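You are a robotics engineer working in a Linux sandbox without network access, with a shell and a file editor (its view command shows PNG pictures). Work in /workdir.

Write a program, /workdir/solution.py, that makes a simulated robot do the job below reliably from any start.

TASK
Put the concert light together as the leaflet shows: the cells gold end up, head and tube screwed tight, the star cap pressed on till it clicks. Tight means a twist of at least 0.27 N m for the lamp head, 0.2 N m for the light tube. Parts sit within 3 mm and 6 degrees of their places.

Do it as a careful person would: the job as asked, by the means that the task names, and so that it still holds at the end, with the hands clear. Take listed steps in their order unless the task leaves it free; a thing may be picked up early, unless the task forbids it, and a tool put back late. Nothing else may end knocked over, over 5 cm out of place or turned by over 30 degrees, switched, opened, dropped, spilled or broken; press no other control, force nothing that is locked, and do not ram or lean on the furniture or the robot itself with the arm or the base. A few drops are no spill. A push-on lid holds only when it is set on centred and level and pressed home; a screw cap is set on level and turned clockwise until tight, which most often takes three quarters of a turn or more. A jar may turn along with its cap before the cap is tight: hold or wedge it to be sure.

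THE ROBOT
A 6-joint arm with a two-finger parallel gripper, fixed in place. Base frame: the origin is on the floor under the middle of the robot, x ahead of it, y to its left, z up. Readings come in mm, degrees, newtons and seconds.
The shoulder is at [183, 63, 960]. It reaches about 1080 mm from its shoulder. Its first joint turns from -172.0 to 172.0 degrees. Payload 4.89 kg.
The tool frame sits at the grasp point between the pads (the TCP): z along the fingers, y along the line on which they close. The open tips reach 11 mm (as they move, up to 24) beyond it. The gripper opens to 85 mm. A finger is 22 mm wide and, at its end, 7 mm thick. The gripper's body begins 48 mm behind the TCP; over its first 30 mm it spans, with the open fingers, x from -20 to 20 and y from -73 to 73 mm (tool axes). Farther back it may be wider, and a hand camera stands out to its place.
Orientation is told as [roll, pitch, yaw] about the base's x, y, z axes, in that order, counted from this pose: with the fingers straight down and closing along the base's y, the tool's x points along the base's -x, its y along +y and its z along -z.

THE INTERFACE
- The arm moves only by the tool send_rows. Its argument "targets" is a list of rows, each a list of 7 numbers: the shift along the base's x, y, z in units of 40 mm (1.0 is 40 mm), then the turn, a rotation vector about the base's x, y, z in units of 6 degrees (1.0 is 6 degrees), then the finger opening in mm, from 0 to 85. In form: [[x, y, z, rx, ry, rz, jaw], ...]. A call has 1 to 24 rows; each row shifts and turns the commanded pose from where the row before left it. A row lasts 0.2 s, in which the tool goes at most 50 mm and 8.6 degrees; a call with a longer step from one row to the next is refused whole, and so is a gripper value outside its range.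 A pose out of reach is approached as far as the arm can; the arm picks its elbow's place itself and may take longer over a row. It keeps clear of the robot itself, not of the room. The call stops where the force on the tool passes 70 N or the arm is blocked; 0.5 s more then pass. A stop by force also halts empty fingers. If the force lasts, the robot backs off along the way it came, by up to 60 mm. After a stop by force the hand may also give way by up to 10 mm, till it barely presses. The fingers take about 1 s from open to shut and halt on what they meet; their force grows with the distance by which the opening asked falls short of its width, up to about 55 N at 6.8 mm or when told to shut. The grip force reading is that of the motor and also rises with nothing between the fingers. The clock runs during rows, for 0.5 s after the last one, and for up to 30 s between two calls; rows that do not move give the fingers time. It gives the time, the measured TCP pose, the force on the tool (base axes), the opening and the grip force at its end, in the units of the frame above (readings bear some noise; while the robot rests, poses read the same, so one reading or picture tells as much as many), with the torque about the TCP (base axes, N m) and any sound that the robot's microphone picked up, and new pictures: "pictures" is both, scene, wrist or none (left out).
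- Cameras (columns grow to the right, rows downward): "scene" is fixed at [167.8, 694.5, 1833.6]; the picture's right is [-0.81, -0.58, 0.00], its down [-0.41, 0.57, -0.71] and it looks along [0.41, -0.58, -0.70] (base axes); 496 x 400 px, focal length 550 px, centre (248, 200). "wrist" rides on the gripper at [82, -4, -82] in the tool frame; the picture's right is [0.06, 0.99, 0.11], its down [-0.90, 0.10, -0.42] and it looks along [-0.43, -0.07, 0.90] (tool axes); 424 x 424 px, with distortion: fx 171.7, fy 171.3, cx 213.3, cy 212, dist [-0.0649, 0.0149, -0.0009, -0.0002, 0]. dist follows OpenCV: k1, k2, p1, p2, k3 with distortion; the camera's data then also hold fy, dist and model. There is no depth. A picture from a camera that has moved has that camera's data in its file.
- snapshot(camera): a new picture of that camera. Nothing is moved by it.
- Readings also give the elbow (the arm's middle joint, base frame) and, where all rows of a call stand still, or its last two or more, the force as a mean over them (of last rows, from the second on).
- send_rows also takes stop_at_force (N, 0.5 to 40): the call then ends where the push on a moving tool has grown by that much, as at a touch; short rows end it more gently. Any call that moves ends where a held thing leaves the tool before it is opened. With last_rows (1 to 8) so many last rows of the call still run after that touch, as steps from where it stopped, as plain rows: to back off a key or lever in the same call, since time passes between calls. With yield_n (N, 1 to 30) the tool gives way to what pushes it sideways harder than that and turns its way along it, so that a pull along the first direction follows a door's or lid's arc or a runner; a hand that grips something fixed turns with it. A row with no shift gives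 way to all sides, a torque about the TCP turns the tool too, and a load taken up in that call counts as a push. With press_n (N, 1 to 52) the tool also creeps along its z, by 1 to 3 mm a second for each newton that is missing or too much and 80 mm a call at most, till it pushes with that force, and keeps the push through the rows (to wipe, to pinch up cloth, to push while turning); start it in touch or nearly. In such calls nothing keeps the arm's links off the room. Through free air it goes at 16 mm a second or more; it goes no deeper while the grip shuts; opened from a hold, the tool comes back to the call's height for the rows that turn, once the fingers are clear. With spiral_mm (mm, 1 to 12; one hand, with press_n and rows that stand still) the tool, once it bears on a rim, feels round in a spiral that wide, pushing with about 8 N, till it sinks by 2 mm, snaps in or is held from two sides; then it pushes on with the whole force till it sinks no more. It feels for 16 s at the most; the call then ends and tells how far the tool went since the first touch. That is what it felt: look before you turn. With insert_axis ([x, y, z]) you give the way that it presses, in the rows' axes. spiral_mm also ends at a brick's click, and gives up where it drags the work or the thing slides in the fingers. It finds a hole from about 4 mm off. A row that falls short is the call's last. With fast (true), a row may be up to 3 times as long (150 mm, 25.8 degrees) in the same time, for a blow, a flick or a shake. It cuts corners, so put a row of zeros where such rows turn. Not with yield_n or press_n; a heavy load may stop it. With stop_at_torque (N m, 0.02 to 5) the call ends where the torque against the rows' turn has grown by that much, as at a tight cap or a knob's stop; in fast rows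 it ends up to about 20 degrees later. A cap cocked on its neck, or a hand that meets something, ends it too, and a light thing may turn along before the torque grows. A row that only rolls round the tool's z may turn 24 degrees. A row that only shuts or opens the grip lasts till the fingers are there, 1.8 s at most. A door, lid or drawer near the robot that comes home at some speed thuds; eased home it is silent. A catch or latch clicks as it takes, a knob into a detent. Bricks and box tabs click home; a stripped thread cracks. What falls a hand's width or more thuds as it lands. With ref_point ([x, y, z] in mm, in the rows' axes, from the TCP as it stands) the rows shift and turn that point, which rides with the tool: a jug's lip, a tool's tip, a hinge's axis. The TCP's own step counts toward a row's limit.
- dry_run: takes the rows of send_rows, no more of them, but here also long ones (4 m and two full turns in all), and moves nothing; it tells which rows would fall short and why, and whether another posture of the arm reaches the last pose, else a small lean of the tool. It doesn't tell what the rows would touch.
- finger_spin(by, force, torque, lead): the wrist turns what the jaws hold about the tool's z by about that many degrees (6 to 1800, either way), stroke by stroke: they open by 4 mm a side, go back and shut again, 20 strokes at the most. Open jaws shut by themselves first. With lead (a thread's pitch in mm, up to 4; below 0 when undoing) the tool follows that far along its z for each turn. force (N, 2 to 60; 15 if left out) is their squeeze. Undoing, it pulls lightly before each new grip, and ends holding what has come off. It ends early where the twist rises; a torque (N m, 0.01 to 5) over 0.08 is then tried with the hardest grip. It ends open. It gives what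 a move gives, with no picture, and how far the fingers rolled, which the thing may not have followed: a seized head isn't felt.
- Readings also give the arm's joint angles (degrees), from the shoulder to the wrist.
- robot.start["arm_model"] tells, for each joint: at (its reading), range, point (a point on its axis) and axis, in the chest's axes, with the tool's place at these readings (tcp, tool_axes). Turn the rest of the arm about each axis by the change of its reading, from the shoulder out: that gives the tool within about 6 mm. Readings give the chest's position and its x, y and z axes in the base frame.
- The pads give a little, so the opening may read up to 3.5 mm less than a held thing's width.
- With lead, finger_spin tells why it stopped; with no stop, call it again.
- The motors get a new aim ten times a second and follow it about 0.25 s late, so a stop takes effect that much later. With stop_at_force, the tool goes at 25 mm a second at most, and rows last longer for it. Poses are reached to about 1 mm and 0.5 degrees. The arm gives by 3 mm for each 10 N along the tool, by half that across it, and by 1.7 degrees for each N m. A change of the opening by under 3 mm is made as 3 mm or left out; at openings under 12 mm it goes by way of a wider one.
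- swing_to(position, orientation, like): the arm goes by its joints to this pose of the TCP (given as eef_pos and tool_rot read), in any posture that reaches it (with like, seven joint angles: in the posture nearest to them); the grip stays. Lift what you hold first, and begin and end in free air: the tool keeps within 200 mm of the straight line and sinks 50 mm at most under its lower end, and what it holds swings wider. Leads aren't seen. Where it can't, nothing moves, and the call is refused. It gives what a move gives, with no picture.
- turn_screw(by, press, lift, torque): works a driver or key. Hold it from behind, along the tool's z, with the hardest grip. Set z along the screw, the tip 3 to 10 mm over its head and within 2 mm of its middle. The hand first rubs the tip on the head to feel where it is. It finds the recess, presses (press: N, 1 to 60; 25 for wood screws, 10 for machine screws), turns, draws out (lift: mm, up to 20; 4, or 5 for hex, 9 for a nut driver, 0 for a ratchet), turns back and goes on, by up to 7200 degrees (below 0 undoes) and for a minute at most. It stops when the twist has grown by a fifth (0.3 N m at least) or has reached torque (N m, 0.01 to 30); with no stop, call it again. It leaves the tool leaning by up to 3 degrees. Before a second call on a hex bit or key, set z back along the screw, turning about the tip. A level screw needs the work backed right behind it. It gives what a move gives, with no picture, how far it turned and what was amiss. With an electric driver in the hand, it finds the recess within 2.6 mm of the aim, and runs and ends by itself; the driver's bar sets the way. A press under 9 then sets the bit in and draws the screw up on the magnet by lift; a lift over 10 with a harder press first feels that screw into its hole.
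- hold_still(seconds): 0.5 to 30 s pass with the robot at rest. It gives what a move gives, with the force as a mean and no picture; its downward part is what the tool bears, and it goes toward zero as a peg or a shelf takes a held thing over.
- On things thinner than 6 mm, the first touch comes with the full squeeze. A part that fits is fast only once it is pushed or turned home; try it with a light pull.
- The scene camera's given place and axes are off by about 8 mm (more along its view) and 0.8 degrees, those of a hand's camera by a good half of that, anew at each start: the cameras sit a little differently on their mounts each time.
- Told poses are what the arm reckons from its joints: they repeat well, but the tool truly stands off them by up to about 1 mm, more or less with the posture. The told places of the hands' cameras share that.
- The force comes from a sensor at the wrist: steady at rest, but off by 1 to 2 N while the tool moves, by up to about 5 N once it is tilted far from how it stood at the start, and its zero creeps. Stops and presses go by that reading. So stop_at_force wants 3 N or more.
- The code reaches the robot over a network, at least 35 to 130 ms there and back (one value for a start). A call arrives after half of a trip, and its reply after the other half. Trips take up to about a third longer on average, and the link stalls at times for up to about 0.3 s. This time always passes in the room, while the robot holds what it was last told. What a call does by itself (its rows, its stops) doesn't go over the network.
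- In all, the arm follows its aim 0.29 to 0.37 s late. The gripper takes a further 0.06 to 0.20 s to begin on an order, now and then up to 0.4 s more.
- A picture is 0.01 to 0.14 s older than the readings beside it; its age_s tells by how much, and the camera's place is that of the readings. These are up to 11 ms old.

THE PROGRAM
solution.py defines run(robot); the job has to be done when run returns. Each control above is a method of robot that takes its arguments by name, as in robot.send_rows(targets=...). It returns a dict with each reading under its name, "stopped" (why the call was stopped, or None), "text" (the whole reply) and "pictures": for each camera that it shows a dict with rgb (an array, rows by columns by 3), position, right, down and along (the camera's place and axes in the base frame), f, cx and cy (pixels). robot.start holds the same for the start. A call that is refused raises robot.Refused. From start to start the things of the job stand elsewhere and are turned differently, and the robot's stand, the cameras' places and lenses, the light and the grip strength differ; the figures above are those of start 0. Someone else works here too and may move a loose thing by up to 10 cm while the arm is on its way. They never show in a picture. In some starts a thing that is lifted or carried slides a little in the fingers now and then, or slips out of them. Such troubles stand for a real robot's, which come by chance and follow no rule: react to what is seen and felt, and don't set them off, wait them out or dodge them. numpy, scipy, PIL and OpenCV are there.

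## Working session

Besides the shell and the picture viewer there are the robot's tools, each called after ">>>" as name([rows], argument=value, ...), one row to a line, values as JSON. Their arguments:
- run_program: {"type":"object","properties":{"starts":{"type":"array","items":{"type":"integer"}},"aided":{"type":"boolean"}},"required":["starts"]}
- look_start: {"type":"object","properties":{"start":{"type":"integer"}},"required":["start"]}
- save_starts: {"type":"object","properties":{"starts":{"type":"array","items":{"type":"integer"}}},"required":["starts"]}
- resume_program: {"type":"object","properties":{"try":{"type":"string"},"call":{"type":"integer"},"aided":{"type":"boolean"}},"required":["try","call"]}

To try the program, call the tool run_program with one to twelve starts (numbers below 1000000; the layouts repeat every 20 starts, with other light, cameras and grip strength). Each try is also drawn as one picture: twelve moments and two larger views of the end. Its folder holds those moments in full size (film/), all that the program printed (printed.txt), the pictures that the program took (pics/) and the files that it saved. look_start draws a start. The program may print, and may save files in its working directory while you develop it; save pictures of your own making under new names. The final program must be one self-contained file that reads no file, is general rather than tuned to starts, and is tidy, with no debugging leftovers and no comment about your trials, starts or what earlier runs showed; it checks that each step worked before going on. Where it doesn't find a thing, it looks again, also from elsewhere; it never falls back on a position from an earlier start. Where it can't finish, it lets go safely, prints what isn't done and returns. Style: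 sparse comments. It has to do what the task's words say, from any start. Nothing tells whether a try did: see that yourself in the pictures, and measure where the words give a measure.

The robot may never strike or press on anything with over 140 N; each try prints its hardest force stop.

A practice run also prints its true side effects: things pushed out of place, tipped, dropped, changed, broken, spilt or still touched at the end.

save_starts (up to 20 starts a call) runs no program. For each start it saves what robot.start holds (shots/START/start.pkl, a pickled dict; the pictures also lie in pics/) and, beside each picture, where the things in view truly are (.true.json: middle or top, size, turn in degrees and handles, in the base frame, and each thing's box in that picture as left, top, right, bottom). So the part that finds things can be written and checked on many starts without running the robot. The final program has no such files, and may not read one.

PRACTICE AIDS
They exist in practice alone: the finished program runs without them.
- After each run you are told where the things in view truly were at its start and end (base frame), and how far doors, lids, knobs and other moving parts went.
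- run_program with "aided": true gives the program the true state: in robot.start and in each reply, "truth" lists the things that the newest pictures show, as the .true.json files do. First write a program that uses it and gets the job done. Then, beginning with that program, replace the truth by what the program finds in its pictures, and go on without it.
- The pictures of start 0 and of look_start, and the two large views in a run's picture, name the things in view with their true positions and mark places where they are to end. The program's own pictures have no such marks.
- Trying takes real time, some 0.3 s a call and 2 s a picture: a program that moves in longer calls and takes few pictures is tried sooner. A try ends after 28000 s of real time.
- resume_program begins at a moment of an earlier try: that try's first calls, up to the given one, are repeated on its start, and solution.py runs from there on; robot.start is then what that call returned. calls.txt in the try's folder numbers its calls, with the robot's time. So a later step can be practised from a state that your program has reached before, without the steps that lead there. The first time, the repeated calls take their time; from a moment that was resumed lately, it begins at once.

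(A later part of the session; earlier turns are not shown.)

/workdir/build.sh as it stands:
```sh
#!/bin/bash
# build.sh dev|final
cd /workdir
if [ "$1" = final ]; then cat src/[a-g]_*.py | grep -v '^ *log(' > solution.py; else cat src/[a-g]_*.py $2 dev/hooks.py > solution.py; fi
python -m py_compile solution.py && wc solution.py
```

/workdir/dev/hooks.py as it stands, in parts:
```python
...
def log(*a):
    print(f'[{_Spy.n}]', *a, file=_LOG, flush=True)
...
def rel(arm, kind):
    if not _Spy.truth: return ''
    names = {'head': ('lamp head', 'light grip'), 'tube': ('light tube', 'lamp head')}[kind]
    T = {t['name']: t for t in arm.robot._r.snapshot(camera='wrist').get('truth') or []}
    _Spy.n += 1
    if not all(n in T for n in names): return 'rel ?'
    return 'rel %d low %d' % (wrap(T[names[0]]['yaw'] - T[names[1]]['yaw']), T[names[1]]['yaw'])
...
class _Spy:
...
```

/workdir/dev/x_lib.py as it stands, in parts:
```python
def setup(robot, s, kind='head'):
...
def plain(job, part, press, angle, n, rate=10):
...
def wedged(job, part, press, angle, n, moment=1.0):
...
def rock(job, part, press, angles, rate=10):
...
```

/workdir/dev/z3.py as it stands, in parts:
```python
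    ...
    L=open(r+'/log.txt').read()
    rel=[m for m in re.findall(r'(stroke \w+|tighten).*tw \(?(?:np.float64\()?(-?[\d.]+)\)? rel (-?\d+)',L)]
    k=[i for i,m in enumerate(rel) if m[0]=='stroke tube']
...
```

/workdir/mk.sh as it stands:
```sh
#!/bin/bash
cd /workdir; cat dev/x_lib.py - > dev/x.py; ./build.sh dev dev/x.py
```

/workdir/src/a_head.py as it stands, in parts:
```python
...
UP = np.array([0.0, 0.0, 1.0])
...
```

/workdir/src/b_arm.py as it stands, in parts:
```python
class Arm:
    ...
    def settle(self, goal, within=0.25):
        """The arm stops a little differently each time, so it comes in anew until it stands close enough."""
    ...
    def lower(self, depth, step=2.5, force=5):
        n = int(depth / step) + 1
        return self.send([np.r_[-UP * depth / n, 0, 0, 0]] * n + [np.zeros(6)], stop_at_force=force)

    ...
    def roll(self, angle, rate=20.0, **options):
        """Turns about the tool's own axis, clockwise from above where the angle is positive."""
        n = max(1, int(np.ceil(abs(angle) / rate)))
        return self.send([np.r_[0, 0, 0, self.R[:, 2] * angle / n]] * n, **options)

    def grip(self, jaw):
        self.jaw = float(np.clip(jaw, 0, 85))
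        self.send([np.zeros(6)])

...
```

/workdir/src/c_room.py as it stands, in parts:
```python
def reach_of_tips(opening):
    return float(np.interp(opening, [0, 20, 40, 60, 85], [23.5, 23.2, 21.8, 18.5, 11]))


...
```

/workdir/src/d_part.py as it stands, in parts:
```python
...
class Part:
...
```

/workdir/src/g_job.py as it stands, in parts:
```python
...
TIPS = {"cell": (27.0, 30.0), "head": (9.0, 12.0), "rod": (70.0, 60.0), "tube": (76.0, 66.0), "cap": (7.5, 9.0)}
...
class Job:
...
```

```bash
cd /workdir && cat src/e_view.py src/f_sight.py
```

```text
# Edges of a wide open finger, its link and the palm, in tool axes.
FINGER_EDGES = [((-10.9, 42.7, -23.5), (-10.9, 42.7, 4.5)), ((10.25, 43.5, 8.6), (10.25, 47.5, 8.95)),
                ((11.05, 49.2, -24.0), (11.05, 49.2, -6.0)), ((11.15, 43.95, -23.0), (11.15, 43.95, 6.0)),
                ((11.55, 44.7, -26.8), (11.55, 47.6, -26.8)), ((-5.9, 42.7, 11.2), (6.1, 42.4, 10.55)),
                ((10.7, 8.5, -48.6), (10.7, 14.0, -48.6)), ((17.35, 44.5, -49.4), (17.35, 39.1, -55.8))]
# Middle and spread of each colour, as logarithms: red to blue, green to both, brightness to that of the table.
TONES = {"blue": ((-0.37, 0.03, 0.0), (0.09, 0.05, 0.5)), "wood": ((0.56, 0.1, 0.05), (0.18, 0.12, 0.45)),
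         "pink": ((0.27, -0.33, 0.1), (0.12, 0.08, 0.5)), "purple": ((-0.25, -0.4, 0.1), (0.12, 0.1, 0.4)),
         "lilac": ((-0.03, -0.05, 0.55), (0.05, 0.025, 0.25)), "grey": ((0.03, 0.02, 0.25), (0.08, 0.03, 0.4)),
         "black": ((-0.04, 0.0, -0.95), (0.14, 0.06, 0.35)), "green": ((0.3, 0.5, -0.6), (0.3, 0.13, 0.45)),
         "gold": ((1.35, 0.35, -0.25), (0.45, 0.16, 0.45))}


def sample(image, pixels, how=cv2.INTER_LINEAR):
    grid = pixels.reshape(-1, *pixels.shape[-2:]).astype(np.float32)
    return cv2.remap(image, grid, None, how).reshape(pixels.shape[:-1] + image.shape[2:])


class View:
    """A picture of the hand's camera and the place from which it was taken."""

    def __init__(self, picture, arm, mount, grey):
        self.rgb = np.ascontiguousarray(picture["rgb"], np.uint8)
        self.K = np.array([[picture["f"], 0, picture["cx"]], [0, picture["fy"], picture["cy"]], [0, 0, 1]])
        self.dist = np.array(picture["dist"], float)
        self.told = np.array(picture["position"], float)
        self.told_frame = Rotation.from_matrix([picture[k] for k in ("right", "down", "along")]).as_matrix()
        self.p, self.R, self.opening, self.grey = arm.p, arm.R, arm.opening, grey
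        self.remount(mount)

    def remount(self, mount):
        self.eye = self.told + mount[:3] @ self.told_frame
        self.frame = turn(mount[3:]).T @ self.told_frame
        self.free = np.ones(self.rgb.shape[:2], np.float32)
        for low, high in list(zip(*hand_boxes(self.opening)))[:6] + [((5, -73, -80), (38, 73, -46))]:
            corners = np.array(np.meshgrid(*zip(low, high))).reshape(3, -1).T
            outline = self.project(corners @ self.R.T + self.p)
            cv2.fillConvexPoly(self.free, cv2.convexHull(outline.round().astype(np.int32)), 0)

    def project(self, points):
        x, y, z = np.moveaxis((points - self.eye) @ self.frame.T, -1, 0)
        z = np.maximum(z, np.hypot(x, y) / 2.2 + 1e-6)
        x, y = x / z, y / z
        k1, k2, p1, p2, k3 = self.dist
        r = x * x + y * y
        k = 1 + r * (k1 + r * (k2 + r * k3)) + 2 * (p1 * y + p2 * x)
        return np.stack([x * k + p2 * r, y * k + p1 * r], -1) * self.K.diagonal()[:2] + self.K[:2, 2]

    def clear(self, pixels):
        return sample(self.free, pixels) > 0.99

    def edges(self, pixels, normals, reach):
        """The colour edges across a line of points: at which point, how far off it, how strong."""
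        steps = np.arange(-reach - 1, reach + 1.01, 0.5)
        strip = sample(self.smooth, pixels[:, None] + steps[:, None] * normals[:, None], cv2.INTER_CUBIC)
        slope = norm(strip[:, 2:] - strip[:, :-2], axis=2)
        i, k = np.nonzero((slope[:, 1:-1] > slope[:, :-2]) & (slope[:, 1:-1] >= slope[:, 2:]))
        before, peak, after = slope[i, k], slope[i, k + 1], slope[i, k + 2]
        offset = steps[k + 2] + 0.25 * (after - before) / (2 * peak - before - after)
        contrast = (peak / (strip[i, k + 2].mean(1) + 40) / 0.13) ** 2
        return i, offset, contrast / (1 + contrast)

    @cached_property
    def smooth(self):
        return cv2.GaussianBlur(self.rgb.astype(np.float32), (0, 0), 0.7)

    @cached_property
    def colours(self):
        """For each colour, how likely each pixel is to have it."""
        red, green, blue = np.moveaxis(np.log((self.smooth + 2) / self.grey), -1, 0)
        tone = np.stack([red - blue, green - (red + blue) / 2, np.log(self.smooth.mean(2) + 2)], -1)
        bluish = (tone[..., 0] < -0.18) & (tone[..., 1] > -0.18) & (tone[..., 2] > 3.6) & (self.free > 0)
        table = np.median(np.r_[tone[bluish], [[-0.37, 0.03, 4.5]] * 500], axis=0)
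        middles = {name: np.add(middle, [0, 0, table[2]]) for name, (middle, _) in TONES.items()} | {"blue": table}
        odds = np.array([(1 + (((tone - middles[k]) / TONES[k][1]) ** 2).sum(2) / 8) ** -5.5 for k in TONES], np.float32)
        return dict(zip(TONES, odds / (odds.sum(0) + 1e-3)))


def calibrate(views):
    """Finds how the camera truly sits on the hand, and how it shows grey, by the open fingers."""
    view = copy(views[0])
    view.remount(np.zeros(6))
    view.smooth = np.mean([v.smooth for v in views], axis=0)
    ends = np.concatenate([np.multiply(FINGER_EDGES, [1, side, 1]) for side in (1, -1)]) @ view.R.T + view.p
    edges = [np.linspace(a, b, int(norm(b - a)) + 2) for a, b in ends]
    points, ahead = np.concatenate([e[:-1] for e in edges]), np.concatenate([e[1:] for e in edges])
    slope = cv2.GaussianBlur(np.hypot(*np.gradient(np.log(view.smooth.mean(2) + 20))), (0, 0), 1.0)
    shifts = np.mgrid[-14:15, -14:15, -22:23:2].reshape(3, -1).T
    best = sample(slope, view.project(points[::2] - (shifts @ view.frame)[:, None])).sum(1).argmax()
    mount = np.r_[shifts[best], 0.0, 0.0, 0.0]

    def lines(view, change):
        view.remount(mount + change)
        return view.project(points), view.project(ahead)

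    for reach in (3, 1.5):
        mount = mount + snap([view], lines, lambda *_: np.ones(len(points), bool), np.diag([3, 3, 3, 0.5, 0.5, 0.5]), reach)[0]
    strips = np.linspace([[11, 46.5, -23], [11, -46.5, -23]], [[11, 46.5, 4], [11, -46.5, 4]], 20) @ view.R.T + view.p
    return mount, np.median(sample(view.smooth, view.project(strips)), axis=0).mean(0)


def snap(views, lines, shown, freedom, reach):
    """Fits drawn lines to the edges in pictures. Gives the change and the share of the lines that lies on an edge.

    lines(view, change) gives pixels and their neighbours along the lines; each row of freedom is a likely change.
    """
    x = np.zeros(len(freedom))
    for widths in (np.geomspace(reach / 2, 0.6, 12), [0.8, 0.6, 0.5, 0.5, 0.5]):
        slopes, found, count = [], [], 0
        for view in views:
            pixels, ahead = lines(view, x @ freedom)
            seen = shown(view, x @ freedom)
            normals = unit(ahead - pixels)[:, ::-1] * [1, -1]
            if seen.any():
                i, offset, strength = view.edges(pixels[seen], normals[seen], 2 * widths[0] + 0.5)
                found.append((i + count, offset, strength))
                slopes.append([((lines(view, x @ freedom + row / 20)[0] - pixels) * normals).sum(1)[seen] * 20 for row in freedom])
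                count += seen.sum()
        if count < 20:
            return x @ freedom, 0.0
        i, offset, strength = (np.concatenate(c) for c in zip(*found))
        J, step = np.hstack(slopes).T[i], 0 * x
        for width in widths:
            weight = strength * np.exp(-0.5 * ((offset - J @ step) / width) ** 2)
            weight /= np.bincount(i, weight)[i] + 0.25
            step = np.linalg.solve((J.T * weight) @ J + np.eye(len(x)), J.T @ (weight * offset) - x)
        x = x + step
    return x @ freedom, weight.sum() / count


def fit(part, views, freedom, reach=6, others=()):
    def lines(view, change):
        points, ways = part.varied(change).outline(view.eye)
        return view.project(points), view.project(points + 0.2 * ways)

    def shown(view, change):
        now = part.varied(change)
        points = now.outline(view.eye)[0]
        hidden = now.covers(points, view.eye, -0.15).any(0) | ((points - now.foot) @ now.axis < now.sunk - 0.01)
        for other in others:
            hidden |= other.covers(points, view.eye, 0.8).any(0)
        return ~hidden & view.clear(view.project(points))

    for reach in (reach, 2):
        change, support = snap(views, lines, shown, freedom, reach)
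        part = part.varied(change)
    return part, support


def loose(across=0.0, up=0.0, tilt=0.0, swing=0.0, spin=0.0, scale=0.0):
    rows = np.diag([across, across, up, tilt, tilt, swing, spin, scale])
    return rows[rows.any(1)]


def likeness(part, views, shifts=np.zeros((1, 3)), others=()):
    """How well the pictures' colours agree with the part, at each shift of it."""
    total, count = 0.0, 1e-9
    for view in views:
        points, section = part.patches(view.eye)
        pixels = view.project(points + shifts[:, None])
        seen = view.clear(pixels)
        for other in others:
            seen &= ~other.covers(points, view.eye, 0.8).any(0)
        for k, (_, _, _, colour) in enumerate(part.sections):
            own = np.mean(section[section >= 0] == k) * (colour != "grey")
            total += (sample(view.colours[colour], pixels) * seen) @ ((section == k) - 0.7 * own * (section < 0))
        count += (0.95 * seen + 0.05) @ (section >= 0)
    return total / count


ORDER = ["cell 1", "cell 2", "cell 3", "head", "rod", "tube", "cap"]
LOOKOUTS = [(440, -480), (460, -190), (480, 100), (730, 100), (730, -170), (680, -440)]
PLAN = np.moveaxis(np.mgrid[120:1300:3, -930:720:3, 0:1], 0, -1)[:, :, 0].astype(float)
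# At scale 1: how high a part stands in its holder, and how deep.
HOLDERS = {"cell": (4.0, 18.0), "rod": (4.0, 18.0), "grip": (4.0, 36.0)}


def glow(views, colours, points):
    """How likely each picture shows one of the colours at the points, and whether it shows them at all."""
    pixels = [view.project(points) for view in views]
    seen = np.array([view.clear(at) for view, at in zip(views, pixels)])
    return seen * [sample(sum(view.colours[c] for c in colours), at) for view, at in zip(views, pixels)], seen


def largest(mask):
    labels = cv2.connectedComponents(cv2.morphologyEx(mask.astype(np.uint8), cv2.MORPH_OPEN, np.ones((15, 15))))[1]
    return labels == 1 + np.bincount(labels.ravel(), minlength=2)[1:].argmax()


class Sight:
    """Finds the things in the pictures of the hand's camera."""

    def __init__(self, arm, room):
        self.arm, self.room = arm, room
        self.mount, self.grey, self.scale = np.zeros(6), None, 1.0
        self.bare = None
        self.wood = np.zeros(PLAN.shape[:2], bool)
        self.tower, self.surveys = [], 0

    def look(self):
        self.arm.send([np.zeros(6)])
        return View(self.arm.robot.snapshot(camera="wrist")["pictures"]["wrist"], self.arm, self.mount, self.grey)

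    def look_from(self, q):
        self.room.travel(q, 85)
        return self.look()

    def circle(self, part):
        """Three pictures from round about, in which the camera's errors cancel."""
        arm = self.arm
        spot = np.r_[part.middle[:2], part.hull[:, 2].max() + 50]
        while (arm.posture(pose(spot + UP * 60, 0)) or (0, 0))[1] < 15 and norm(spot[:2]) > 600:
            spot = spot - 10 * heading(bearing(spot))
        square = arm.square(spot)
        poses = [pose(spot, square + angle) for angle in np.copysign(120, arm.q[5] - square) * np.array([1, 0, -1])]
        rise = self.room.lowest(np.linspace(poses[0], poses[2], 13), 85, 16)
        return [self.look_from(shifted(q, UP * rise)) for q in poses]

    def find_table(self, views):
        """Only at the table's height do its edges and the leaflet's foot fall together in all pictures."""
        def sharpness(points):
            blue, seen = glow(views, ["blue"], points)
            slopes = np.nan_to_num(np.gradient(np.where(seen, blue, np.nan), axis=(1, 2)))
            count = np.maximum(seen.sum(0), 2)
            return (slopes.sum(1) ** 2 - (slopes ** 2).sum(1)).sum(0) / count / (count - 1)

        table = self.arm.chest[2] - 220
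        for step, plan in ((15, PLAN[::5, ::5]), (2, PLAN[::2, ::2])):
            table = max(table + step * np.arange(-8, 9), key=lambda z: sharpness(plan + UP * z).sum())
        plan = PLAN + UP * table
        blue = glow(views, ["blue"], plan)[0].max(0) > 0.5
        top = cv2.fillConvexPoly(np.zeros(blue.shape, np.uint8), cv2.convexHull(cv2.findNonZero(largest(blue) * np.uint8(1))), 1)
        leaflet = largest(cv2.erode(top, np.ones((11, 11))) > blue)
        rim = (cv2.dilate(leaflet * np.uint8(1), np.ones((9, 9))) > 0) & (sharpness(plan) > 0.03)
        points, middle = plan[rim], plan[leaflet].mean(0)
        normals = heading(np.arange(0.0, 360.0))
        depths = (middle - points) @ normals.T
        votes = np.array([np.convolve(np.histogram(d, 300, (0, 600))[0], [1, 2, 2, 2, 1], "same") for d in depths.T])
        angle, depth = np.unravel_index(votes.argmax(), votes.shape)
        foot = points[abs(depths[:, angle] - 2 * depth - 1) < 6]
        along = np.cross(UP, normals[angle])
        left, right = np.percentile((foot - foot.mean(0)) @ along, [0, 100])
        rise = (right - left) * (0.459 * normals[angle] + 0.632 * UP)
        sheet = foot.mean(0) + np.linspace(left, right, 45)[:, None, None] * along + np.linspace(0, 1.03, 35)[:, None] * rise
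        self.room.table, self.room.fixtures["leaflet"] = table, sheet.reshape(-1, 3)
        self.bare = top > leaflet

    def postures(self, kind):
        """The ways in which a part may rest, each as a list of parts with their middles over the origin."""
        lift, sunk = np.multiply(HOLDERS.get(kind, (0, 0)), self.scale)
        part = Part(kind, UP * (self.room.table + lift), UP, self.scale, sunk=sunk)
        yield [part]
        if kind not in HOLDERS:
            yield [replace(part, foot=part.top, axis=-UP)]
        for floor in {0, lift + sunk} if kind != "grip" else ():
            middle = UP * (self.room.table + floor + part.radius)
            yield [Part(kind, middle - axis * part.length / 2, axis, self.scale) for axis in heading(np.arange(0.0, 360, 12))]

    def guesses(self, kind, views, area):
        """Parts laid over the blotches of their most telling colour."""
        shifts = np.mgrid[-2:3, -2:3, 0:1].reshape(3, -1).T * (2.0 if kind in ("cell", "rod") else 4.0)
        for models in self.postures(kind):
            first = models[0]
            a, b, _, colour = first.sections[0 if kind == "head" or kind == "cell" and first.lying else -1]
            mark = (max(a, first.sunk) + b) / 2
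            odds, seen = glow(views, [colour], PLAN + UP * (first.foot + mark * first.axis))
            share = odds.sum(0) / (seen.sum(0) + 0.5) * area
            labels = cv2.connectedComponents(np.uint8(share > 0.3))[1]
            mass = np.bincount(labels.ravel(), share.ravel() ** 3)[1:]
            for label in 1 + np.argsort(-mass)[:8 if kind == "cell" else 3]:
                centre = PLAN[labels == label].mean(0)
                parts = [replace(m, foot=centre + m.foot * UP - mark * m.axis * (1 - UP)) for m in models]
                scores = np.array([likeness(part, views, shifts) for part in parts])
                i, k = np.unravel_index(scores.argmax(), scores.shape)
                if scores[i, k] > 0.2:
                    yield parts[i].moved(shifts[k])

    def spot(self, names, views, area):
        """Looks for parts of one kind in an area of the table, and notes those that are there."""
        parts, found = self.room.parts, []
        for name in names:
            parts.pop(name, None)
        others = list(parts.values())
        for guess in self.guesses(names[0].split()[0], views, area):
            part, support = fit(guess, views, loose(across=3, up=1.5, swing=5 * guess.lying), 4, others)
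            score = likeness(part, views, others=others)[0] + support - ((part.foot - guess.foot)[2] / 14) ** 2
            found.append((score, part))
        log('   spot', names, [(round(s, 2), p.middle.round(1), p.axis.round(2)) for s, p in sorted(found, key=lambda f: -f[0])[:len(names) + 1]])
        names = list(names)
        for score, part in sorted(found, key=lambda f: -f[0]):
            if names and score > 0.65 and not any(part.overlaps(other) for other in parts.values()):
                parts[names.pop(0)] = part

    def chart_wood(self, views, area):
        """Notes where the rack and the grip's block are."""
        plan = PLAN + UP * (self.room.table + 22 * self.scale)
        odds, seen = glow(views, ["wood", "gold"], plan)
        self.wood[area] = (odds.sum(0) > 0.6 * seen.sum(0))[area]
        ring = self.room.parts["grip"].foot + heading(np.arange(0, 360, 10)) * 50 * self.scale
        self.room.fixtures["wood"] = np.r_[plan[::2, ::2][self.wood[::2, ::2]], ring + UP * 10, ring + UP * 28]

    def survey(self):
        """Looks over the whole table, from other places each time, for all parts that are not fitted yet."""
        room, views = self.room, []
        height = room.table + 250 if self.surveys % 2 else self.arm.chest[2] + 170
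        for place in LOOKOUTS:
            q = pose(np.r_[place, height] + 50 * bool(self.surveys) * heading(100.0 * self.surveys), 0)
            views.append(self.look_from(shifted(q, UP * room.lowest([q], 85, 30))))
        self.surveys += 1
        if not self.tower:
            self.take_bearings(views)
        for name in set(ORDER) - set(self.tower):
            room.parts.pop(name, None)
        for kind in ("head", "tube", "cap", "rod", "cell"):
            names = [name for name in ORDER if name.startswith(kind) and name not in self.tower]
            if names:
                self.spot(names, views, self.bare)
        self.chart_wood(views, self.bare)

    def take_bearings(self, views):
        """Finds the camera's mount, the table, the grip and the size of the parts."""
        parts = self.room.parts
        self.mount, self.grey = calibrate(views)
        for view in views:
            view.grey = self.grey
            view.remount(self.mount)
        self.find_table(views)
        for _ in range(2):
            self.spot(["grip"], views, self.bare)
            self.spot(["head"], views, self.bare)
            if "grip" not in parts or "head" not in parts:
                raise Setback("the grip and the lamp head were not both found")
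            head = fit(parts["head"], views, loose(across=3, up=3, scale=0.04), 3)[0]
            self.scale = head.scale
            self.room.table = (head.hull[:, 2].min() + parts["grip"].top[2] - 94 * head.scale) / 2 + 0.6
        log('bearings', self.mount, 'scale', round(self.scale, 3), 'table', round(self.room.table, 1))
        self.tower = ["grip"]

    def find(self, name):
        """Measures a loose part from close by; if it isn't where it was, looks over the table again."""
        for attempt in range(4):
            if attempt:
                self.survey()
            last = self.room.parts.get(name)
            if last:
                views, distance = self.circle(last), norm((PLAN - last.middle)[..., :2], axis=2)
                self.spot([name], views, self.bare & (distance < 14 + (last.length / 2 if last.lying else last.radius)))
                self.chart_wood(views, self.bare & (distance < 130))
                part = self.room.parts.get(name)
                if part and norm((part.middle - last.middle)[:2]) < 14:
                    log('found', name, err(self, part))
                    return part
        raise Setback(f"the {name} was not found")

    def still_there(self, part):
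        view = self.look()
        now, support = fit(part, [view], loose(across=3, swing=3 * part.lying), 8)
        log('   still', (now.middle - part.middle), round(support, 2), likeness(part, [view]))
        return norm(now.middle - part.middle) < 2.5 and support + likeness(now, [view])[0] > (0.3 if part.kind == "tube" else 0.55)

    def in_hand(self, held):
        """The held part as it now sits in the tool's axes, for it may have slid down."""
        view = self.look()
        part, freedom, fits = held.carried(view.R, view.p), loose(across=0.1, up=3), []
        for drop in (0, 4, 8, 12):
            now, support = fit(part.moved(-UP * drop), [view], freedom, 4)
            fits.append((support + likeness(now, [view])[0] / 2 - abs(now.foot - part.foot)[2] / 150, now))
        score, now = max(fits, key=lambda f: f[0])
        log('   in hand', held.kind, now.foot - part.foot, round(score, 2), err(self, part))
        return held.moved((now.foot - part.foot) * UP @ view.R)

    def inspect(self, expected):
        """Measures the parts of the tower that are given by name; those that aren't seen come back as None."""
        parts = {name: self.room.parts[name] for name in self.tower} | expected
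        views, seen = self.circle(max(parts.values(), key=lambda p: p.top[2])), {}
        for name, part in expected.items():
            others = [other for key, other in parts.items() if key != name and other.top[2] > part.top[2] - 3]
            spins = (0, 30, 60, 90) if len(parts) == 1 else (0,)
            freedom = loose(across=2, up=2, tilt=0.3, spin=5 * (name == "grip"))
            now, support = max((fit(replace(part, spin=part.spin + spin), views, freedom, 5, others) for spin in spins), key=lambda f: f[1])
            colour = likeness(now, views, others=others)[0]
            log('   inspect', name, now.top - part.top, 'spin', round(now.spin - part.spin), round(support, 2), round(colour, 2), err(self, now))
            seen[name] = now if support > 0.3 and (colour > 0.3 or name == "tube") else None
        return seen
```

```bash
cd /workdir && ls runs/060_start14 | head -20; sed 's/np.float64//g; s/array//g' runs/060_start14/log.txt | tail -40; sed -n '255,285p' runs/060_start14/moves.txt | cut -c1-200; cat runs/070_start14/printed.txt | tail -30; ls runs/052_start14 | grep -v pkl
```

```text
000_prepare.survey.pkl
001_prepare.survey.pkl
002_prepare.survey.pkl
003_prepare.survey.pkl
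004_prepare.survey.pkl
005_prepare.survey.pkl
006_prepare.ready.find.pkl
007_prepare.ready.find.pkl
008_prepare.ready.find.pkl
009_prepare.ready.find.pkl
010_prepare.ready.find.pkl
011_prepare.ready.find.pkl
012_prepare.ready.find.pkl
013_prepare.ready.find.pkl
014_prepare.ready.find.pkl
015_prepare.ready.find.pkl
016_prepare.ready.find.pkl
017_prepare.ready.find.pkl
018_prepare.inspect.circle.pkl
019_prepare.inspect.circle.pkl
[115]    inspect cell 1 [ 1.04 -0.66 -0.86] spin 0 0.65 0.65 err [-0.2 -0.1 -0.6] tilt 0
[115]    inspect grip [ 0.49 -0.25 -0.09] spin -1 0.6 0.76 err [-0.5 -0.  -0.5] tilt 0
[125]    spot ['cell 2'] [((1.27), ([584.1,  83.8, 762.6]), ([0., 0., 1.]))]
[125] found cell 2 err [ 0.1 -0.2 -0.4] tilt 0
[129]    still [ 0.33 -0.19  0.  ] 0.59 [0.8]
[133]    still [0.34 0.07 0.  ] 0.62 [0.78]
[134]    gripped cell 2 10.5 of 10.3 [ 0.    0.12 50.21] [ 0.  0. -1.]
[139]    in hand cell [ 0.   -0.04  0.54] 1.03 err [ 0.2 -0.1 -1.6] tilt 1
[143]    in hand cell [ 0.01  0.   -0.48] 1.03 err [-0.1 -0.  -0.7] tilt 0
[155]    sunk cell 11.2 of 11.2 off [ 0.41 -0.34]
[167] push [(1.0), (5, (0.8), (5.0)), (12, (0.6), (11.9)), (25, (0.6), (26.1)), (40, (0.4), (39.8)), (52, (0.3), (51.1)), (52, (0.3), (51.0)), (5, (0.8), (5.4))]
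[177]    inspect cell 2 [ 0.02 -0.06 -0.34] spin 0 0.58 0.63 err [-0.4  0.3 -0.2] tilt 0
[177]    inspect grip [ 0.21 -0.33 -0.17] spin -1 0.55 0.73 err [-0.4 -0.3 -0.7] tilt 0
[186]    spot ['cell 3'] [((1.29), ([593.6, 123.1, 762.8]), ([0., 0., 1.]))]
[186] found cell 3 err [-0.4  0.1 -0.2] tilt 0
[190]    still [-0.08  0.04  0.  ] 0.54 [0.8]
[193]    still [0.16 0.28 0.  ] 0.62 [0.8]
[194]    gripped cell 3 10.5 of 10.3 [ 0.56 -0.02 50.81] [-0.    0.01 -1.  ]
[200]    in hand cell [ 0.01 -0.01  0.22] 1.0 err [-0.1 -0.6 -0.6] tilt 0
[204]    in hand cell [-0.04 -0.1   0.08] 1.02 err [-0.3  0.4 -1.1] tilt 0
[214]    sunk cell 11.0 of 11.2 off [0.06 0.19]
[226] push [(1.4), (5, (1.3), (5.6)), (12, (1.2), (11.4)), (25, (0.7), (24.0)), (40, (0.6), (42.2)), (52, (0.4), (53.0)), (52, (0.4), (50.7)), (5, (1.1), (3.6))]
[236]    inspect cell 3 [ 0.41 -0.03 -0.31] spin 0 0.61 0.6 err [-0.5 -0.1 -0.3] tilt 0
[236]    inspect grip [-0.03  0.49 -0.03] spin 0 0.56 0.69 err [-0.5  0.2 -0.7] tilt 0
[245]    spot ['head'] [((1.27), ([ 578.3, -229.7,  759.2]), ([0., 0., 1.])), ((0.8), ([ 578.5, -229.7,  761.4]), ([ 0.,  0., -1.]))]
[245] found head err [-0.7  0.3  0.2] tilt 0
[249]    still [ 0.11 -0.19  0.  ] 0.63 [0.67]
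[252]    still [ 0.17 -0.01  0.  ] 0.61 [0.74]
[253]    gripped head 38.1 of 38.3 [-0.08  0.44 31.7 ] [ 0. -0. -1.]
[259]    in hand head [ 0.02 -0.14  0.17] 0.93 err [-0.1 -0.2  0.1] tilt 0
[263]    in hand head [ 0.06 -0.07 -0.39] 0.92 err [-0.5 -0.6  0.3] tilt 1
[270]    sunk head 8.6 of 8.1 off [-0.05  0.06]
[272] placed rel 83 low -87
[281] plain 30 300 0.01 z52.3 144/-88
[292] plain 30 300 0.02 z52.4 -155/-89
[304] plain 30 240 0.05 z52.5 -33/-91
[338] plain 40 15 0.03 z52.7 -48/-91 | 0.06 z52.6 -62/-92 | 0.22 z52.7 -73/-95 | 0.19 z52.7 -76/-107 | 0.32 z52.7 -79/-119 | 0.31 z52.7 -80/-133 | 0.29 z52.7 -83/-145 | 0.24 z52.6 -85/-158 | 0.29 z52.6 -87/-171 | 0.20 z52.6 -89/176 | 0.27 z52.6 -91/163 | 0.29 z52.5 -94/151
[371] wedged 30 12 0.35 l8.6 -100/145 | 0.50 l9.0 -105/139 | 0.53 l9.8 -106/133 | 0.42 l9.9 -106/128 after rel -102 low 124
[402] wedged 30 12 0.38 l9.5 -105/120 | 0.65 l10.3 -110/116 | 0.49 l10.2 -112/110 | 0.35 l10.2 -112/104 after rel -109 low 101
[402] cpu 24
319 plain.roll 519.2 [631.3, -47.8, 852.7] [-0.1, 0.3, 87.1] F [-6.4, 2.1, 40.2] T [0.04, 0.32, 0.21] o 38.1 
321 plain.roll 520.7 [631.2, -47.4, 852.7] [-0.1, 0.1, 72.2] F [-6.3, 4.5, 40.0] T [0.07, 0.44, 0.18] o 38.1 
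323 plain.roll 522.1 [631.3, -47.4, 852.7] [0.1, 0.2, 57.2] F [-7.5, 4.2, 40.2] T [0.15, 0.38, 0.31] o 38.1 
325 plain.roll 523.6 [631.2, -47.2, 852.7] [-0.1, 0.1, 42.3] F [-6.6, 4.6, 40.1] T [0.26, 0.55, 0.3] o 38.1 
327 plain.roll 525.1 [631.3, -47.4, 852.7] [-0.1, 0.1, 27.2] F [-6.8, 4.0, 40.3] T [0.18, 0.41, 0.28] o 38.1 
329 plain.roll 526.5 [631.3, -47.4, 852.6] [-0.1, 0.0, 12.3] F [-6.5, 3.6, 40.3] T [0.19, 0.41, 0.23] o 38.1 
331 plain.roll 528.0 [631.5, -47.5, 852.6] [0.0, 0.0, -2.6] F [-7.3, 4.2, 40.4] T [0.15, 0.34, 0.28] o 38.1 
333 plain.roll 529.4 [631.5, -47.7, 852.6] [0.0, 0.0, -17.8] F [-6.7, 4.2, 40.0] T [0.17, 0.38, 0.2] o 38.1 
335 plain.roll 530.9 [631.3, -47.7, 852.6] [-0.1, -0.2, -32.9] F [-7.4, 4.1, 39.8] T [0.12, 0.26, 0.26] o 38.1 
337 plain.roll 532.4 [631.2, -47.7, 852.5] [0.0, -0.3, -47.8] F [-5.0, 3.2, 39.7] T [0.02, 0.32, 0.28] o 38.1 
339 plain.ease 533.6 [630.6, -47.9, 852.7] [0.1, -0.5, -48.5] F [0.0, 0.1, 11.2] T [0.08, -0.06, -0.01] o 38.1 
340 plain.ease 534.8 [630.4, -47.4, 852.7] [0.0, -0.6, -48.5] F [0.9, -1.3, 4.3] T [-0.05, -0.12, -0.01] o 38.1 
341 wedged.regrip.grip 536.5 [630.4, -47.4, 852.7] [0.0, -0.6, -48.5] F [-0.1, -0.6, 0.7] T [0.07, -0.01, -0.02] o 54.8 
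342 wedged.regrip.roll 538.6 [630.0, -47.3, 851.9] [-0.7, 1.0, 72.0] F [-0.7, -0.5, 0.8] T [0.05, -0.1, 0.0] o 54.8 
343 wedged.regrip.settle.follow 540.2 [630.2, -47.4, 854.2] [0.0, -0.2, 71.3] F [-0.2, -0.1, 0.9] T [-0.01, -0.05, -0.01] o 54.8 
344 wedged.regrip.settle.follow 541.7 [630.9, -48.2, 854.4] [0.0, -0.2, 71.6] F [0.0, -0.2, 0.6] T [0.01, -0.02, 0.01] o 54.8 
345 wedged.regrip.feel 542.8 [630.9, -48.2, 854.4] [0.0, -0.2, 71.6] F [-0.2, -0.4, 0.5] T [0.04, -0.03, 0.0] o 54.8 
346 wedged.regrip.feel 544.0 [630.9, -48.2, 854.4] [0.0, -0.2, 71.6] F [0.0, -0.1, 0.4] T [0.01, -0.01, 0.02] o 54.8 
347 wedged.regrip.grip 545.5 [630.9, -48.2, 854.6] [0.0, -0.2, 71.6] F [-0.1, -0.3, 0.9] T [0.04, -0.02, 0.01] o 38.1 
348 wedged 546.6 [630.2, -47.8, 854.4] [-0.6, 0.0, 71.6] F [-2.7, -0.3, 26.7] T [0.26, 0.37, -0.01] o 38.1 
349 wedged 547.7 [629.3, -47.1, 854.4] [-1.1, 0.2, 71.6] F [-2.0, -1.2, 27.3] T [0.34, 0.49, -0.03] o 38.1 
350 wedged 548.9 [628.1, -46.2, 854.8] [-1.9, 0.5, 71.5] F [-2.8, -1.9, 31.5] T [0.47, 0.54, -0.03] o 38.1 
351 wedged 550.0 [627.4, -45.8, 854.9] [-2.4, 0.8, 71.5] F [-2.4, -1.5, 31.4] T [0.36, 0.55, -0.03] o 38.1 
352 wedged 551.1 [625.6, -44.4, 855.1] [-3.5, 1.3, 71.4] F [-2.5, -2.3, 28.2] T [0.35, 0.56, -0.06] o 38.1 
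353 wedged 552.2 [625.2, -43.7, 855.1] [-4.0, 1.7, 71.3] F [-3.5, -2.8, 31.0] T [0.3, 0.62, -0.04] o 38.1 
354 wedged 553.3 [624.1, -43.4, 855.2] [-4.6, 1.7, 71.3] F [-2.5, -1.8, 30.9] T [0.23, 0.69, -0.01] o 38.1 
355 wedged 554.5 [623.5, -42.5, 855.2] [-5.6, 1.9, 71.5] F [-1.7, -2.1, 29.9] T [0.28, 0.63, -0.01] o 38.1 
356 wedged 555.6 [622.5, -42.0, 855.0] [-6.5, 2.2, 71.4] F [0.2, -2.6, 30.2] T [0.36, 0.5, 0.0] o 38.1 
357 wedged 556.7 [621.7, -41.4, 855.0] [-7.2, 2.6, 71.3] F [1.1, -3.5, 30.3] T [0.31, 0.56, -0.03] o 38.1 
358 wedged 557.9 [621.3, -40.8, 854.8] [-8.0, 3.0, 71.2] F [1.4, -5.0, 29.9] T [0.32, 0.51, -0.02] o 38.1 
359 wedged.roll 559.4 [621.3, -41.0, 854.7] [-8.5, 1.6, 60.1] F [2.3, -4.1, 32.1] T [0.06, 0.6, 0.31] o 38.1 
calls.txt
film
film.png
log.txt
moves.txt
pics
printed.txt
solution.py
```

```bash
cd /workdir && grep -E '^(25[6-9]|26[0-9]|27[0-9]) ' runs/060_start14/moves.txt | cut -c1-200; cat runs/052_start14/printed.txt; sed 's/np.float64//g; s/array//g' runs/052_start14/log.txt | grep -E 'stroke|tighten|sunk'; tail -12 runs/070_start14/solution.py | head -1; grep -n -A12 '^def run' runs/070_start14/solution.py | sed -n '14,40p'
```

```text
256 put_head.insert.travel.move.follow 425.2 [630.7, -48.1, 915.3] [0.1, 0.0, -18.6] F [0.4, -0.6, 0.5] T [0.1, 0.05, -0.01] o 38.1 
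257 put_head.insert.travel.move.follow 426.4 [631.0, -48.2, 895.3] [0.1, 0.1, -18.1] F [0.0, -0.5, 0.7] T [0.07, -0.01, 0.01] o 38.1 
258 put_head.insert.recheck.in_hand 427.3 [630.9, -48.2, 895.4] [0.1, 0.1, -18.1] F [0.1, -0.3, 0.6] T [0.04, 0.01, 0.01] o 38.1 
260 put_head.insert.move.follow 429.3 [630.8, -48.2, 879.3] [0.1, 0.2, -18.6] F [-0.3, -0.3, 0.9] T [0.02, -0.06, 0.0] o 38.1 
261 put_head.insert.move.follow 430.8 [631.4, -47.4, 866.3] [-0.4, 0.4, -18.1] F [0.5, -0.1, 0.9] T [-0.01, 0.07, -0.02] o 38.1 
262 put_head.insert.recheck.in_hand 431.7 [631.5, -47.5, 866.5] [-0.4, 0.4, -18.1] F [0.4, 0.1, 1.0] T [-0.04, 0.06, -0.01] o 38.1 
264 put_head.insert.settle.follow 433.5 [630.3, -47.7, 866.8] [0.1, 0.1, -18.7] F [0.2, -0.1, 0.4] T [0.0, 0.02, 0.0] o 38.1 
265 put_head.insert.settle.follow 435.0 [630.4, -47.9, 866.9] [0.1, 0.0, -18.2] F [0.1, -0.2, 0.5] T [0.03, -0.01, 0.01] o 38.1 
266 put_head.insert.settle.follow 436.5 [630.6, -47.9, 867.1] [0.1, 0.0, -18.2] F [0.1, -1.0, 0.4] T [0.1, 0.02, -0.01] o 38.1 
267 put_head.insert.feel 437.7 [630.6, -47.9, 867.1] [0.1, 0.0, -18.2] F [-0.1, -0.7, 0.4] T [0.05, -0.02, 0.0] o 38.1 
268 put_head.insert.feel 438.8 [630.6, -47.9, 867.1] [0.1, 0.0, -18.2] F [0.3, -0.5, 0.3] T [0.03, 0.04, -0.01] o 38.1 
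269 put_head.insert.feel 439.9 [630.6, -47.9, 867.1] [0.1, 0.0, -18.2] F [-0.3, -0.4, 0.6] T [0.01, -0.05, 0.0] o 38.1 
270 put_head.insert.lower 441.9 [630.5, -47.6, 855.4] [0.1, 0.0, -18.2] F [0.1, 0.1, 1.0] T [-0.01, 0.0, 0.01] o 38.1 ['stopped in row 7: the force on the tool changed by as much as was asked; the com
271 put_head.release.grip 443.3 [630.5, -47.7, 855.3] [0.1, 0.0, -18.2] F [0.2, 0.0, 1.0] T [0.0, 0.01, 0.01] o 54.8 
273 plain.regrip.grip 444.3 [630.5, -47.7, 855.4] [0.1, 0.0, -18.2] F [0.0, -0.4, 0.8] T [0.05, -0.02, 0.01] o 54.8 
274 plain.regrip.roll 446.6 [630.8, -47.7, 855.6] [0.1, -0.1, 131.7] F [0.0, -0.4, 0.9] T [0.04, -0.03, 0.0] o 54.8 
275 plain.regrip.settle.follow 448.1 [630.6, -48.0, 853.5] [-0.4, -0.1, 131.7] F [0.2, -0.4, 0.7] T [0.03, 0.01, 0.01] o 54.8 
276 plain.regrip.feel 449.3 [630.6, -48.0, 853.5] [-0.4, -0.1, 131.7] F [0.0, -0.2, 0.6] T [0.0, -0.03, 0.01] o 54.8 
277 plain.regrip.feel 450.4 [630.6, -48.0, 853.5] [-0.4, -0.1, 131.7] F [0.0, -0.1, 0.7] T [-0.01, -0.02, 0.02] o 54.8 
278 plain.regrip.grip 451.9 [630.6, -48.0, 853.6] [-0.3, -0.1, 131.7] F [-0.2, -0.1, 1.4] T [-0.03, -0.02, 0.0] o 37.5 
279 plain.press 453.8 [631.0, -48.0, 853.3] [-0.2, -0.1, 131.7] F [-4.3, 0.6, 30.5] T [0.04, 0.39, 0.01] o 37.5 
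The concert light is put together.
[97]    sunk cell 11.4 of 11.2 off [-0.35  0.23]
[150]    sunk cell 11.9 of 11.2 off [ 0.32 -0.42]
[201]    sunk cell 10.4 of 11.2 off [ 0.27 -0.18]
[253]    sunk head 8.0 of 8.1 off [0.13 0.1 ]
[265]    stroke head 1.3 tw 0.02 rel 139 low -89
[278]    stroke head 1.3 tw -0.01 rel -160 low -90
[291]    stroke head 1.3 tw 0.02 rel -82 low -108
[306]    stroke head 0.2 tw 0.04 rel -88 low -40
[318]    stroke head 0.3 tw 0.03 rel -94 low 27
[331]    stroke head 0.1 tw 0.06 rel -99 low 92
[344]    stroke head 0.0 tw 0.06 rel -102 low 156
[366]    tighten 1.0 lean 7.2 F [-3.  6. 10.] tw 0.25 rel -109 low 151
[371]    tighten 1.0 lean 7.4 F [-1.  5. 11.] tw 0.06 rel -108 low 140
[377]    tighten 1.0 lean 7.8 F [ 1.  6. 10.] tw 0.28 rel -114 low 134
[382]    tighten 1.0 lean 8.0 F [ 3.  5. 12.] tw 0.11 rel -114 low 122
[407]    tighten 1.3 lean 7.6 F [-6.  8. 10.] tw 0.19 rel -117 low 114
[413]    tighten 1.3 lean 8.8 F [-5. 11.  9.] tw 0.05 rel -118 low 105
[419]    tighten 1.3 lean 9.5 F [-2. 15. 11.] tw 0.28 rel -121 low 99
[424]    tighten 1.3 lean 9.8 F [ 5. 16. 10.] tw 0.24 rel -123 low 93
[450]    tighten 1.6 lean 8.0 F [-4. 12. 13.] tw 0.01 rel -123 low 86
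[456]    tighten 1.6 lean 8.7 F [-2. 17. 10.] tw 0.26 rel -126 low 80
[461]    tighten 1.6 lean 9.1 F [ 5. 16. 10.] tw 0.03 rel -127 low 70
[466]    tighten 1.6 lean 9.0 F [ 7. 16. 11.] tw 0.27 rel -129 low 61
[494]    tighten 1.6 lean 8.7 F [-1. 14. 11.] tw -0.06 rel -130 low 52
[500]    tighten 1.6 lean 9.7 F [ 4. 16.  9.] tw 0.23 rel -133 low 45
[505]    tighten 1.6 lean 9.8 F [ 9. 15. 11.] tw 0.06 rel -133 low 36
[511]    tighten 1.6 lean 11.0 F [16. 18. 11.] tw 0.22 rel -135 low 28
[541]    tighten 1.9 lean 9.6 F [-6. 16. 10.] tw 0.33 rel -138 low 25
[547]    tighten 1.9 lean 10.7 F [ 1. 20. 10.] tw -0.02 rel -139 low 19
[552]    tighten 1.9 lean 10.9 F [ 9. 19. 12.] tw 0.13 rel -139 low 11
[557]    tighten 1.9 lean 10.9 F [16. 19. 11.] tw 0.48 rel -142 low 7
[612]    sunk rod 9.4 of 10.2 off [ 0.15 -0.1 ]
[669]    sunk tube 6.3 of 6.1 off [-0.04 -0.44]
[681]    stroke tube 1.1 tw 0.01 rel -92 low -136
[694]    stroke tube 1.1 tw 0.01 rel -31 low -137
[707]    stroke tube 1.5 tw 0.03 rel 45 low -153
[720]    stroke tube 0.2 tw 0.03 rel 42 low -90
[732]    stroke tube 0.1 tw -0.01 rel 41 low -29
[745]    stroke tube 0.2 tw 0.02 rel 42 low 31
[757]    stroke tube 0.2 tw -0.02 rel 42 low 91
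[779]    tighten 1.0 lean 7.4 F [ 1.  5. 11.] tw 0.06 rel 42 low 85
[784]    tighten 1.0 lean 7.5 F [ 2.  6. 11.] tw 0.12 rel 41 low 79
[789]    tighten 1.0 lean 7.7 F [ 3.  5. 12.] tw 0.01 rel 41 low 68
[794]    tighten 1.0 lean 7.2 F [ 6.  5. 11.] tw 0.13 rel 41 low 58
[817]    tighten 1.3 lean 6.7 F [-4.  5. 11.] tw 0.02 rel 41 low 49
[822]    tighten 1.3 lean 6.6 F [-2.  6. 12.] tw 0.18 rel 41 low 43
[828]    tighten 1.3 lean 7.3 F [-0.  9. 11.] tw 0.11 rel 41 low 40
[833]    tighten 1.3 lean 7.4 F [ 2. 10. 12.] tw -0.02 rel 41 low 32
[855]    tighten 1.6 lean 6.3 F [-3.  8. 12.] tw 0.18 rel 41 low 25
[860]    tighten 1.6 lean 6.3 F [ 0.  8. 12.] tw -0.05 rel 41 low 18
[865]    tighten 1.6 lean 6.6 F [ 2. 10. 12.] tw 0.02 rel 41 low 12
[870]    tighten 1.6 lean 6.4 F [ 5. 12. 11.] tw 0.36 rel 41 low 6
[893]    tighten 1.6 lean 6.7 F [ 2.  7. 12.] tw -0.09 rel 41 low -4
[899]    tighten 1.6 lean 7.2 F [ 4. 10. 12.] tw 0.18 rel 41 low -10
[904]    tighten 1.6 lean 7.3 F [ 9. 11. 11.] tw 0.18 rel 41 low -14
[909]    tighten 1.6 lean 7.5 F [13.  9. 11.] tw -0.18 rel 41 low -21
[934]    tighten 1.9 lean 8.1 F [-4.  9. 10.] tw 0.2 rel 41 low -28
[940]    tighten 1.9 lean 8.9 F [ 1. 13. 12.] tw 0.44 rel 41 low -29
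[1031]    sunk cap 5.3 of 5.1 off [-0.47 -0.16]
                              truth=r.get('truth'), opening=s.last['opening'], stack=st, call=_Spy.n), open(f"{s.k:03d}_{'.'.join(st[:3])}.pkl", 'wb'))
--
1229:def run(robot):
1230-    job, arm, part = setup(robot, 1.016)
1231-    rock(job, part, 45, [80, -25, 50, -25, 50])
1232-    rock(job, part, 45, [-5] * 6 + [5] * 8)
1233-    for _ in range(4):
1234-        wedged(job, part, 12, 8, 2, 1.3)
1235-        rock(job, part, 48, [-25, 40, 30, -25, 40, 30])
1236-    wedged(job, part, 12, 12, 4, 1.3)
1237-
1238-# ---- development hooks ----
1239-import pickle as _pk, sys as _sys, time as _time, traceback as _tb
1240-np.set_printoptions(precision=2, suppress=True, linewidth=200)
1241-_LOG = open('log.txt', 'w'); _CALLS = open('moves.txt', 'w')
--
1282:def run(robot):
1283-    t = _time.process_time()
1284-    try:
1285-        _run(_Spy(robot))
1286-    finally:
1287-        log('cpu', round(_time.process_time() - t))
```

```bash
cd /workdir && ./mk.sh <<'E'
def run(robot):
    job = Job(robot); arm = job.arm
    s = 1.016
    arm.jaw = 31
    _Spy.truth = robot.snapshot(camera='wrist')['truth']
    q = arm.q.copy()
    arm.roll(-25, 8); q[5] += 25
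    arm.settle(q)
    arm.lower(14)
    log('placed', rel(arm, 'head'), arm.p)
    arm.grip(55)
    foot = np.r_[q[:2], 853.5] - UP * (TIPS['head'][0] * s + 3 + reach_of_tips(38.3))
    job.room.table = foot[2] - 82 * s
    part = Part('head', foot, UP, s)
    plain(job, part, 30, 300, 1)
    plain(job, part, 30, 300, 1)
    plain(job, part, 30, 240, 1)
    plain(job, part, 35, 15, 10)
    wedged(job, part, 12, 12, 4, 1.3)
    rock(job, part, 30, [-5] * 3 + [5] * 5)
E
```

```text
 1299  7788 63963 solution.py
```

>>> resume_program(try="060_start14", call=266, aided=true)

```text
start 14: the program ran to its end; ended at 590 s after 126 calls; force stops 0; side effects: wr head is still touched; picture: runs/071_start14/film.png
truly, at the start (base frame, mm): slim cell middle [594.0, 123.0, 763.0], turned -158.0 degrees; slim cell middle [584.0, 84.0, 763.0], turned 25.0 degrees; slim cell middle [575.0, 44.0, 763.0], turned -166.0 degrees; glitter rod middle [565.0, 3.0, 789.0], turned -123.0 degrees; lamp head middle [634.0, -183.0, 759.0], turned -23.0 degrees; light tube middle [527.0, -177.0, 753.0], turned -66.0 degrees; star cap middle [674.0, -302.0, 746.0], turned -13.0 degrees; light grip middle [630.0, -48.0, 787.0], turned -87.0 degrees
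truly, at the end (base frame, mm): glitter rod middle [565.0, 3.0, 789.0], turned -123.0 degrees; lamp head middle [631.0, -47.0, 842.0], turned 99.0 degrees; light tube middle [527.0, -177.0, 753.0], turned -66.0 degrees; star cap middle [674.0, -302.0, 746.0], turned -13.0 degrees; light grip middle [631.0, -47.0, 787.0], turned 157.0 degrees; cell holder middle [580.0, 64.0, 748.0], turned -103.0 degrees; leaflet middle [788.0, 77.0, 869.0], turned -84.0 degrees
```

```bash
cd /workdir && sed 's/np.float64//g; s/array//g' runs/071_start14/log.txt
```

```text
[4] placed rel 108 low -87 [630.5 -47.7 855.4]
[15] plain 30 300 0.05 z52.0 170/-89
[28] plain 30 300 -0.02 z51.8 -128/-91
[41] plain 30 240 0.03 z51.4 -5/-93
[70] plain 35 15 0.03 z53.5 -20/-93 | 0.04 z53.5 -35/-93 | 0.13 z53.4 -47/-96 | 0.17 z53.3 -54/-104 | 0.21 z53.3 -55/-117 | 0.12 z53.2 -58/-129 | 0.11 z53.2 -58/-144 | 0.19 z53.1 -58/-159 | 0.16 z53.1 -58/-174 | 0.19 z53.1 -58/171
[101] wedged 12 12 0.93 l7.2 -58/170 | 0.86 l7.1 -58/169 | 0.77 l7.2 -58/169 | 1.10 l7.2 -59/169 after rel -59 low 168
[124] rock 30 -5: -0.08 -58 | -5: -0.13 -58 | -5: -0.17 -58 | 5: 0.11 -58 | 5: 0.15 -58 | 5: 0.16 -58 | 5: 0.15 -58 | 5: 0.11 -58 z 852.5
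[126] cpu 0
```

```bash
cd /workdir && ./mk.sh <<'E'
def run(robot):
    job, arm, part = setup(robot, 1.016)
    for m in (1.3, 1.3, 1.6, 1.6, 1.6, 1.9, 1.9, 1.9):
        wedged(job, part, 10, 12, 3, m)
    rock(job, part, 30, [-5] * 3 + [5] * 5)
E
```

```text
 1284  7728 63494 solution.py
```

>>> resume_program(try="060_start14", call=402, aided=true)

```text
start 14: the program ran to its end; ended at 889 s after 266 calls; force stops 0; side effects: wr head is still touched; picture: runs/072_start14/film.png
truly, at the start (base frame, mm): slim cell middle [594.0, 123.0, 763.0], turned -158.0 degrees; slim cell middle [584.0, 84.0, 763.0], turned 25.0 degrees; slim cell middle [575.0, 44.0, 763.0], turned -166.0 degrees; glitter rod middle [565.0, 3.0, 789.0], turned -123.0 degrees; lamp head middle [634.0, -183.0, 759.0], turned -23.0 degrees; light tube middle [527.0, -177.0, 753.0], turned -66.0 degrees; star cap middle [674.0, -302.0, 746.0], turned -13.0 degrees; light grip middle [630.0, -48.0, 787.0], turned -87.0 degrees
truly, at the end (base frame, mm): glitter rod middle [565.0, 3.0, 789.0], turned -123.0 degrees; lamp head middle [631.0, -47.0, 842.0], turned 130.0 degrees; light tube middle [527.0, -177.0, 753.0], turned -66.0 degrees; star cap middle [674.0, -302.0, 746.0], turned -13.0 degrees; light grip middle [631.0, -47.0, 786.0], turned -92.0 degrees; cell holder middle [580.0, 64.0, 748.0], turned -103.0 degrees; leaflet middle [788.0, 77.0, 869.0], turned -84.0 degrees
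```

```bash
cd /workdir && sed 's/np.float64//g; s/array//g' runs/072_start14/log.txt
```

```text
[3] begin rel -109 low 101
[31] wedged 10 12 0.49 l8.5 -114/98 | 0.48 l8.4 -118/90 | 0.61 l8.3 -121/81 after rel -116 low 75
[58] wedged 10 12 0.25 l8.2 -117/68 | 0.56 l8.1 -121/62 | 0.49 l7.9 -124/54 after rel -119 low 48
[89] wedged 10 12 0.44 l8.6 -121/45 | 0.51 l9.2 -126/41 | 0.53 l9.7 -128/33 after rel -123 low 27
[117] wedged 10 12 0.59 l8.5 -129/23 | 0.50 l8.4 -130/14 | 0.78 l8.6 -133/6 after rel -128 low -1
[146] wedged 10 12 0.46 l8.8 -129/-7 | 0.72 l9.6 -133/-12 | 0.54 l9.6 -134/-21 after rel -131 low -25
[174] wedged 10 12 0.55 l9.5 -134/-29 | 0.50 l9.5 -136/-36 | 0.67 l9.8 -137/-45 after rel -134 low -48
[206] wedged 10 12 0.38 l9.5 -136/-52 | 0.50 l10.3 -137/-60 | 0.74 l10.4 -138/-65 after rel -137 low -67
[240] wedged 10 12 0.22 l9.4 -138/-72 | 0.48 l10.3 -138/-79 | 0.63 l10.1 -139/-82 after rel -138 low -82
[264] rock 30 -5: -0.12 -138 | -5: -0.12 -138 | -5: -0.10 -138 | 5: 0.18 -138 | 5: 0.09 -138 | 5: 0.23 -137 | 5: 0.23 -138 | 5: 0.16 -138 z 848.0
[266] cpu 1
```

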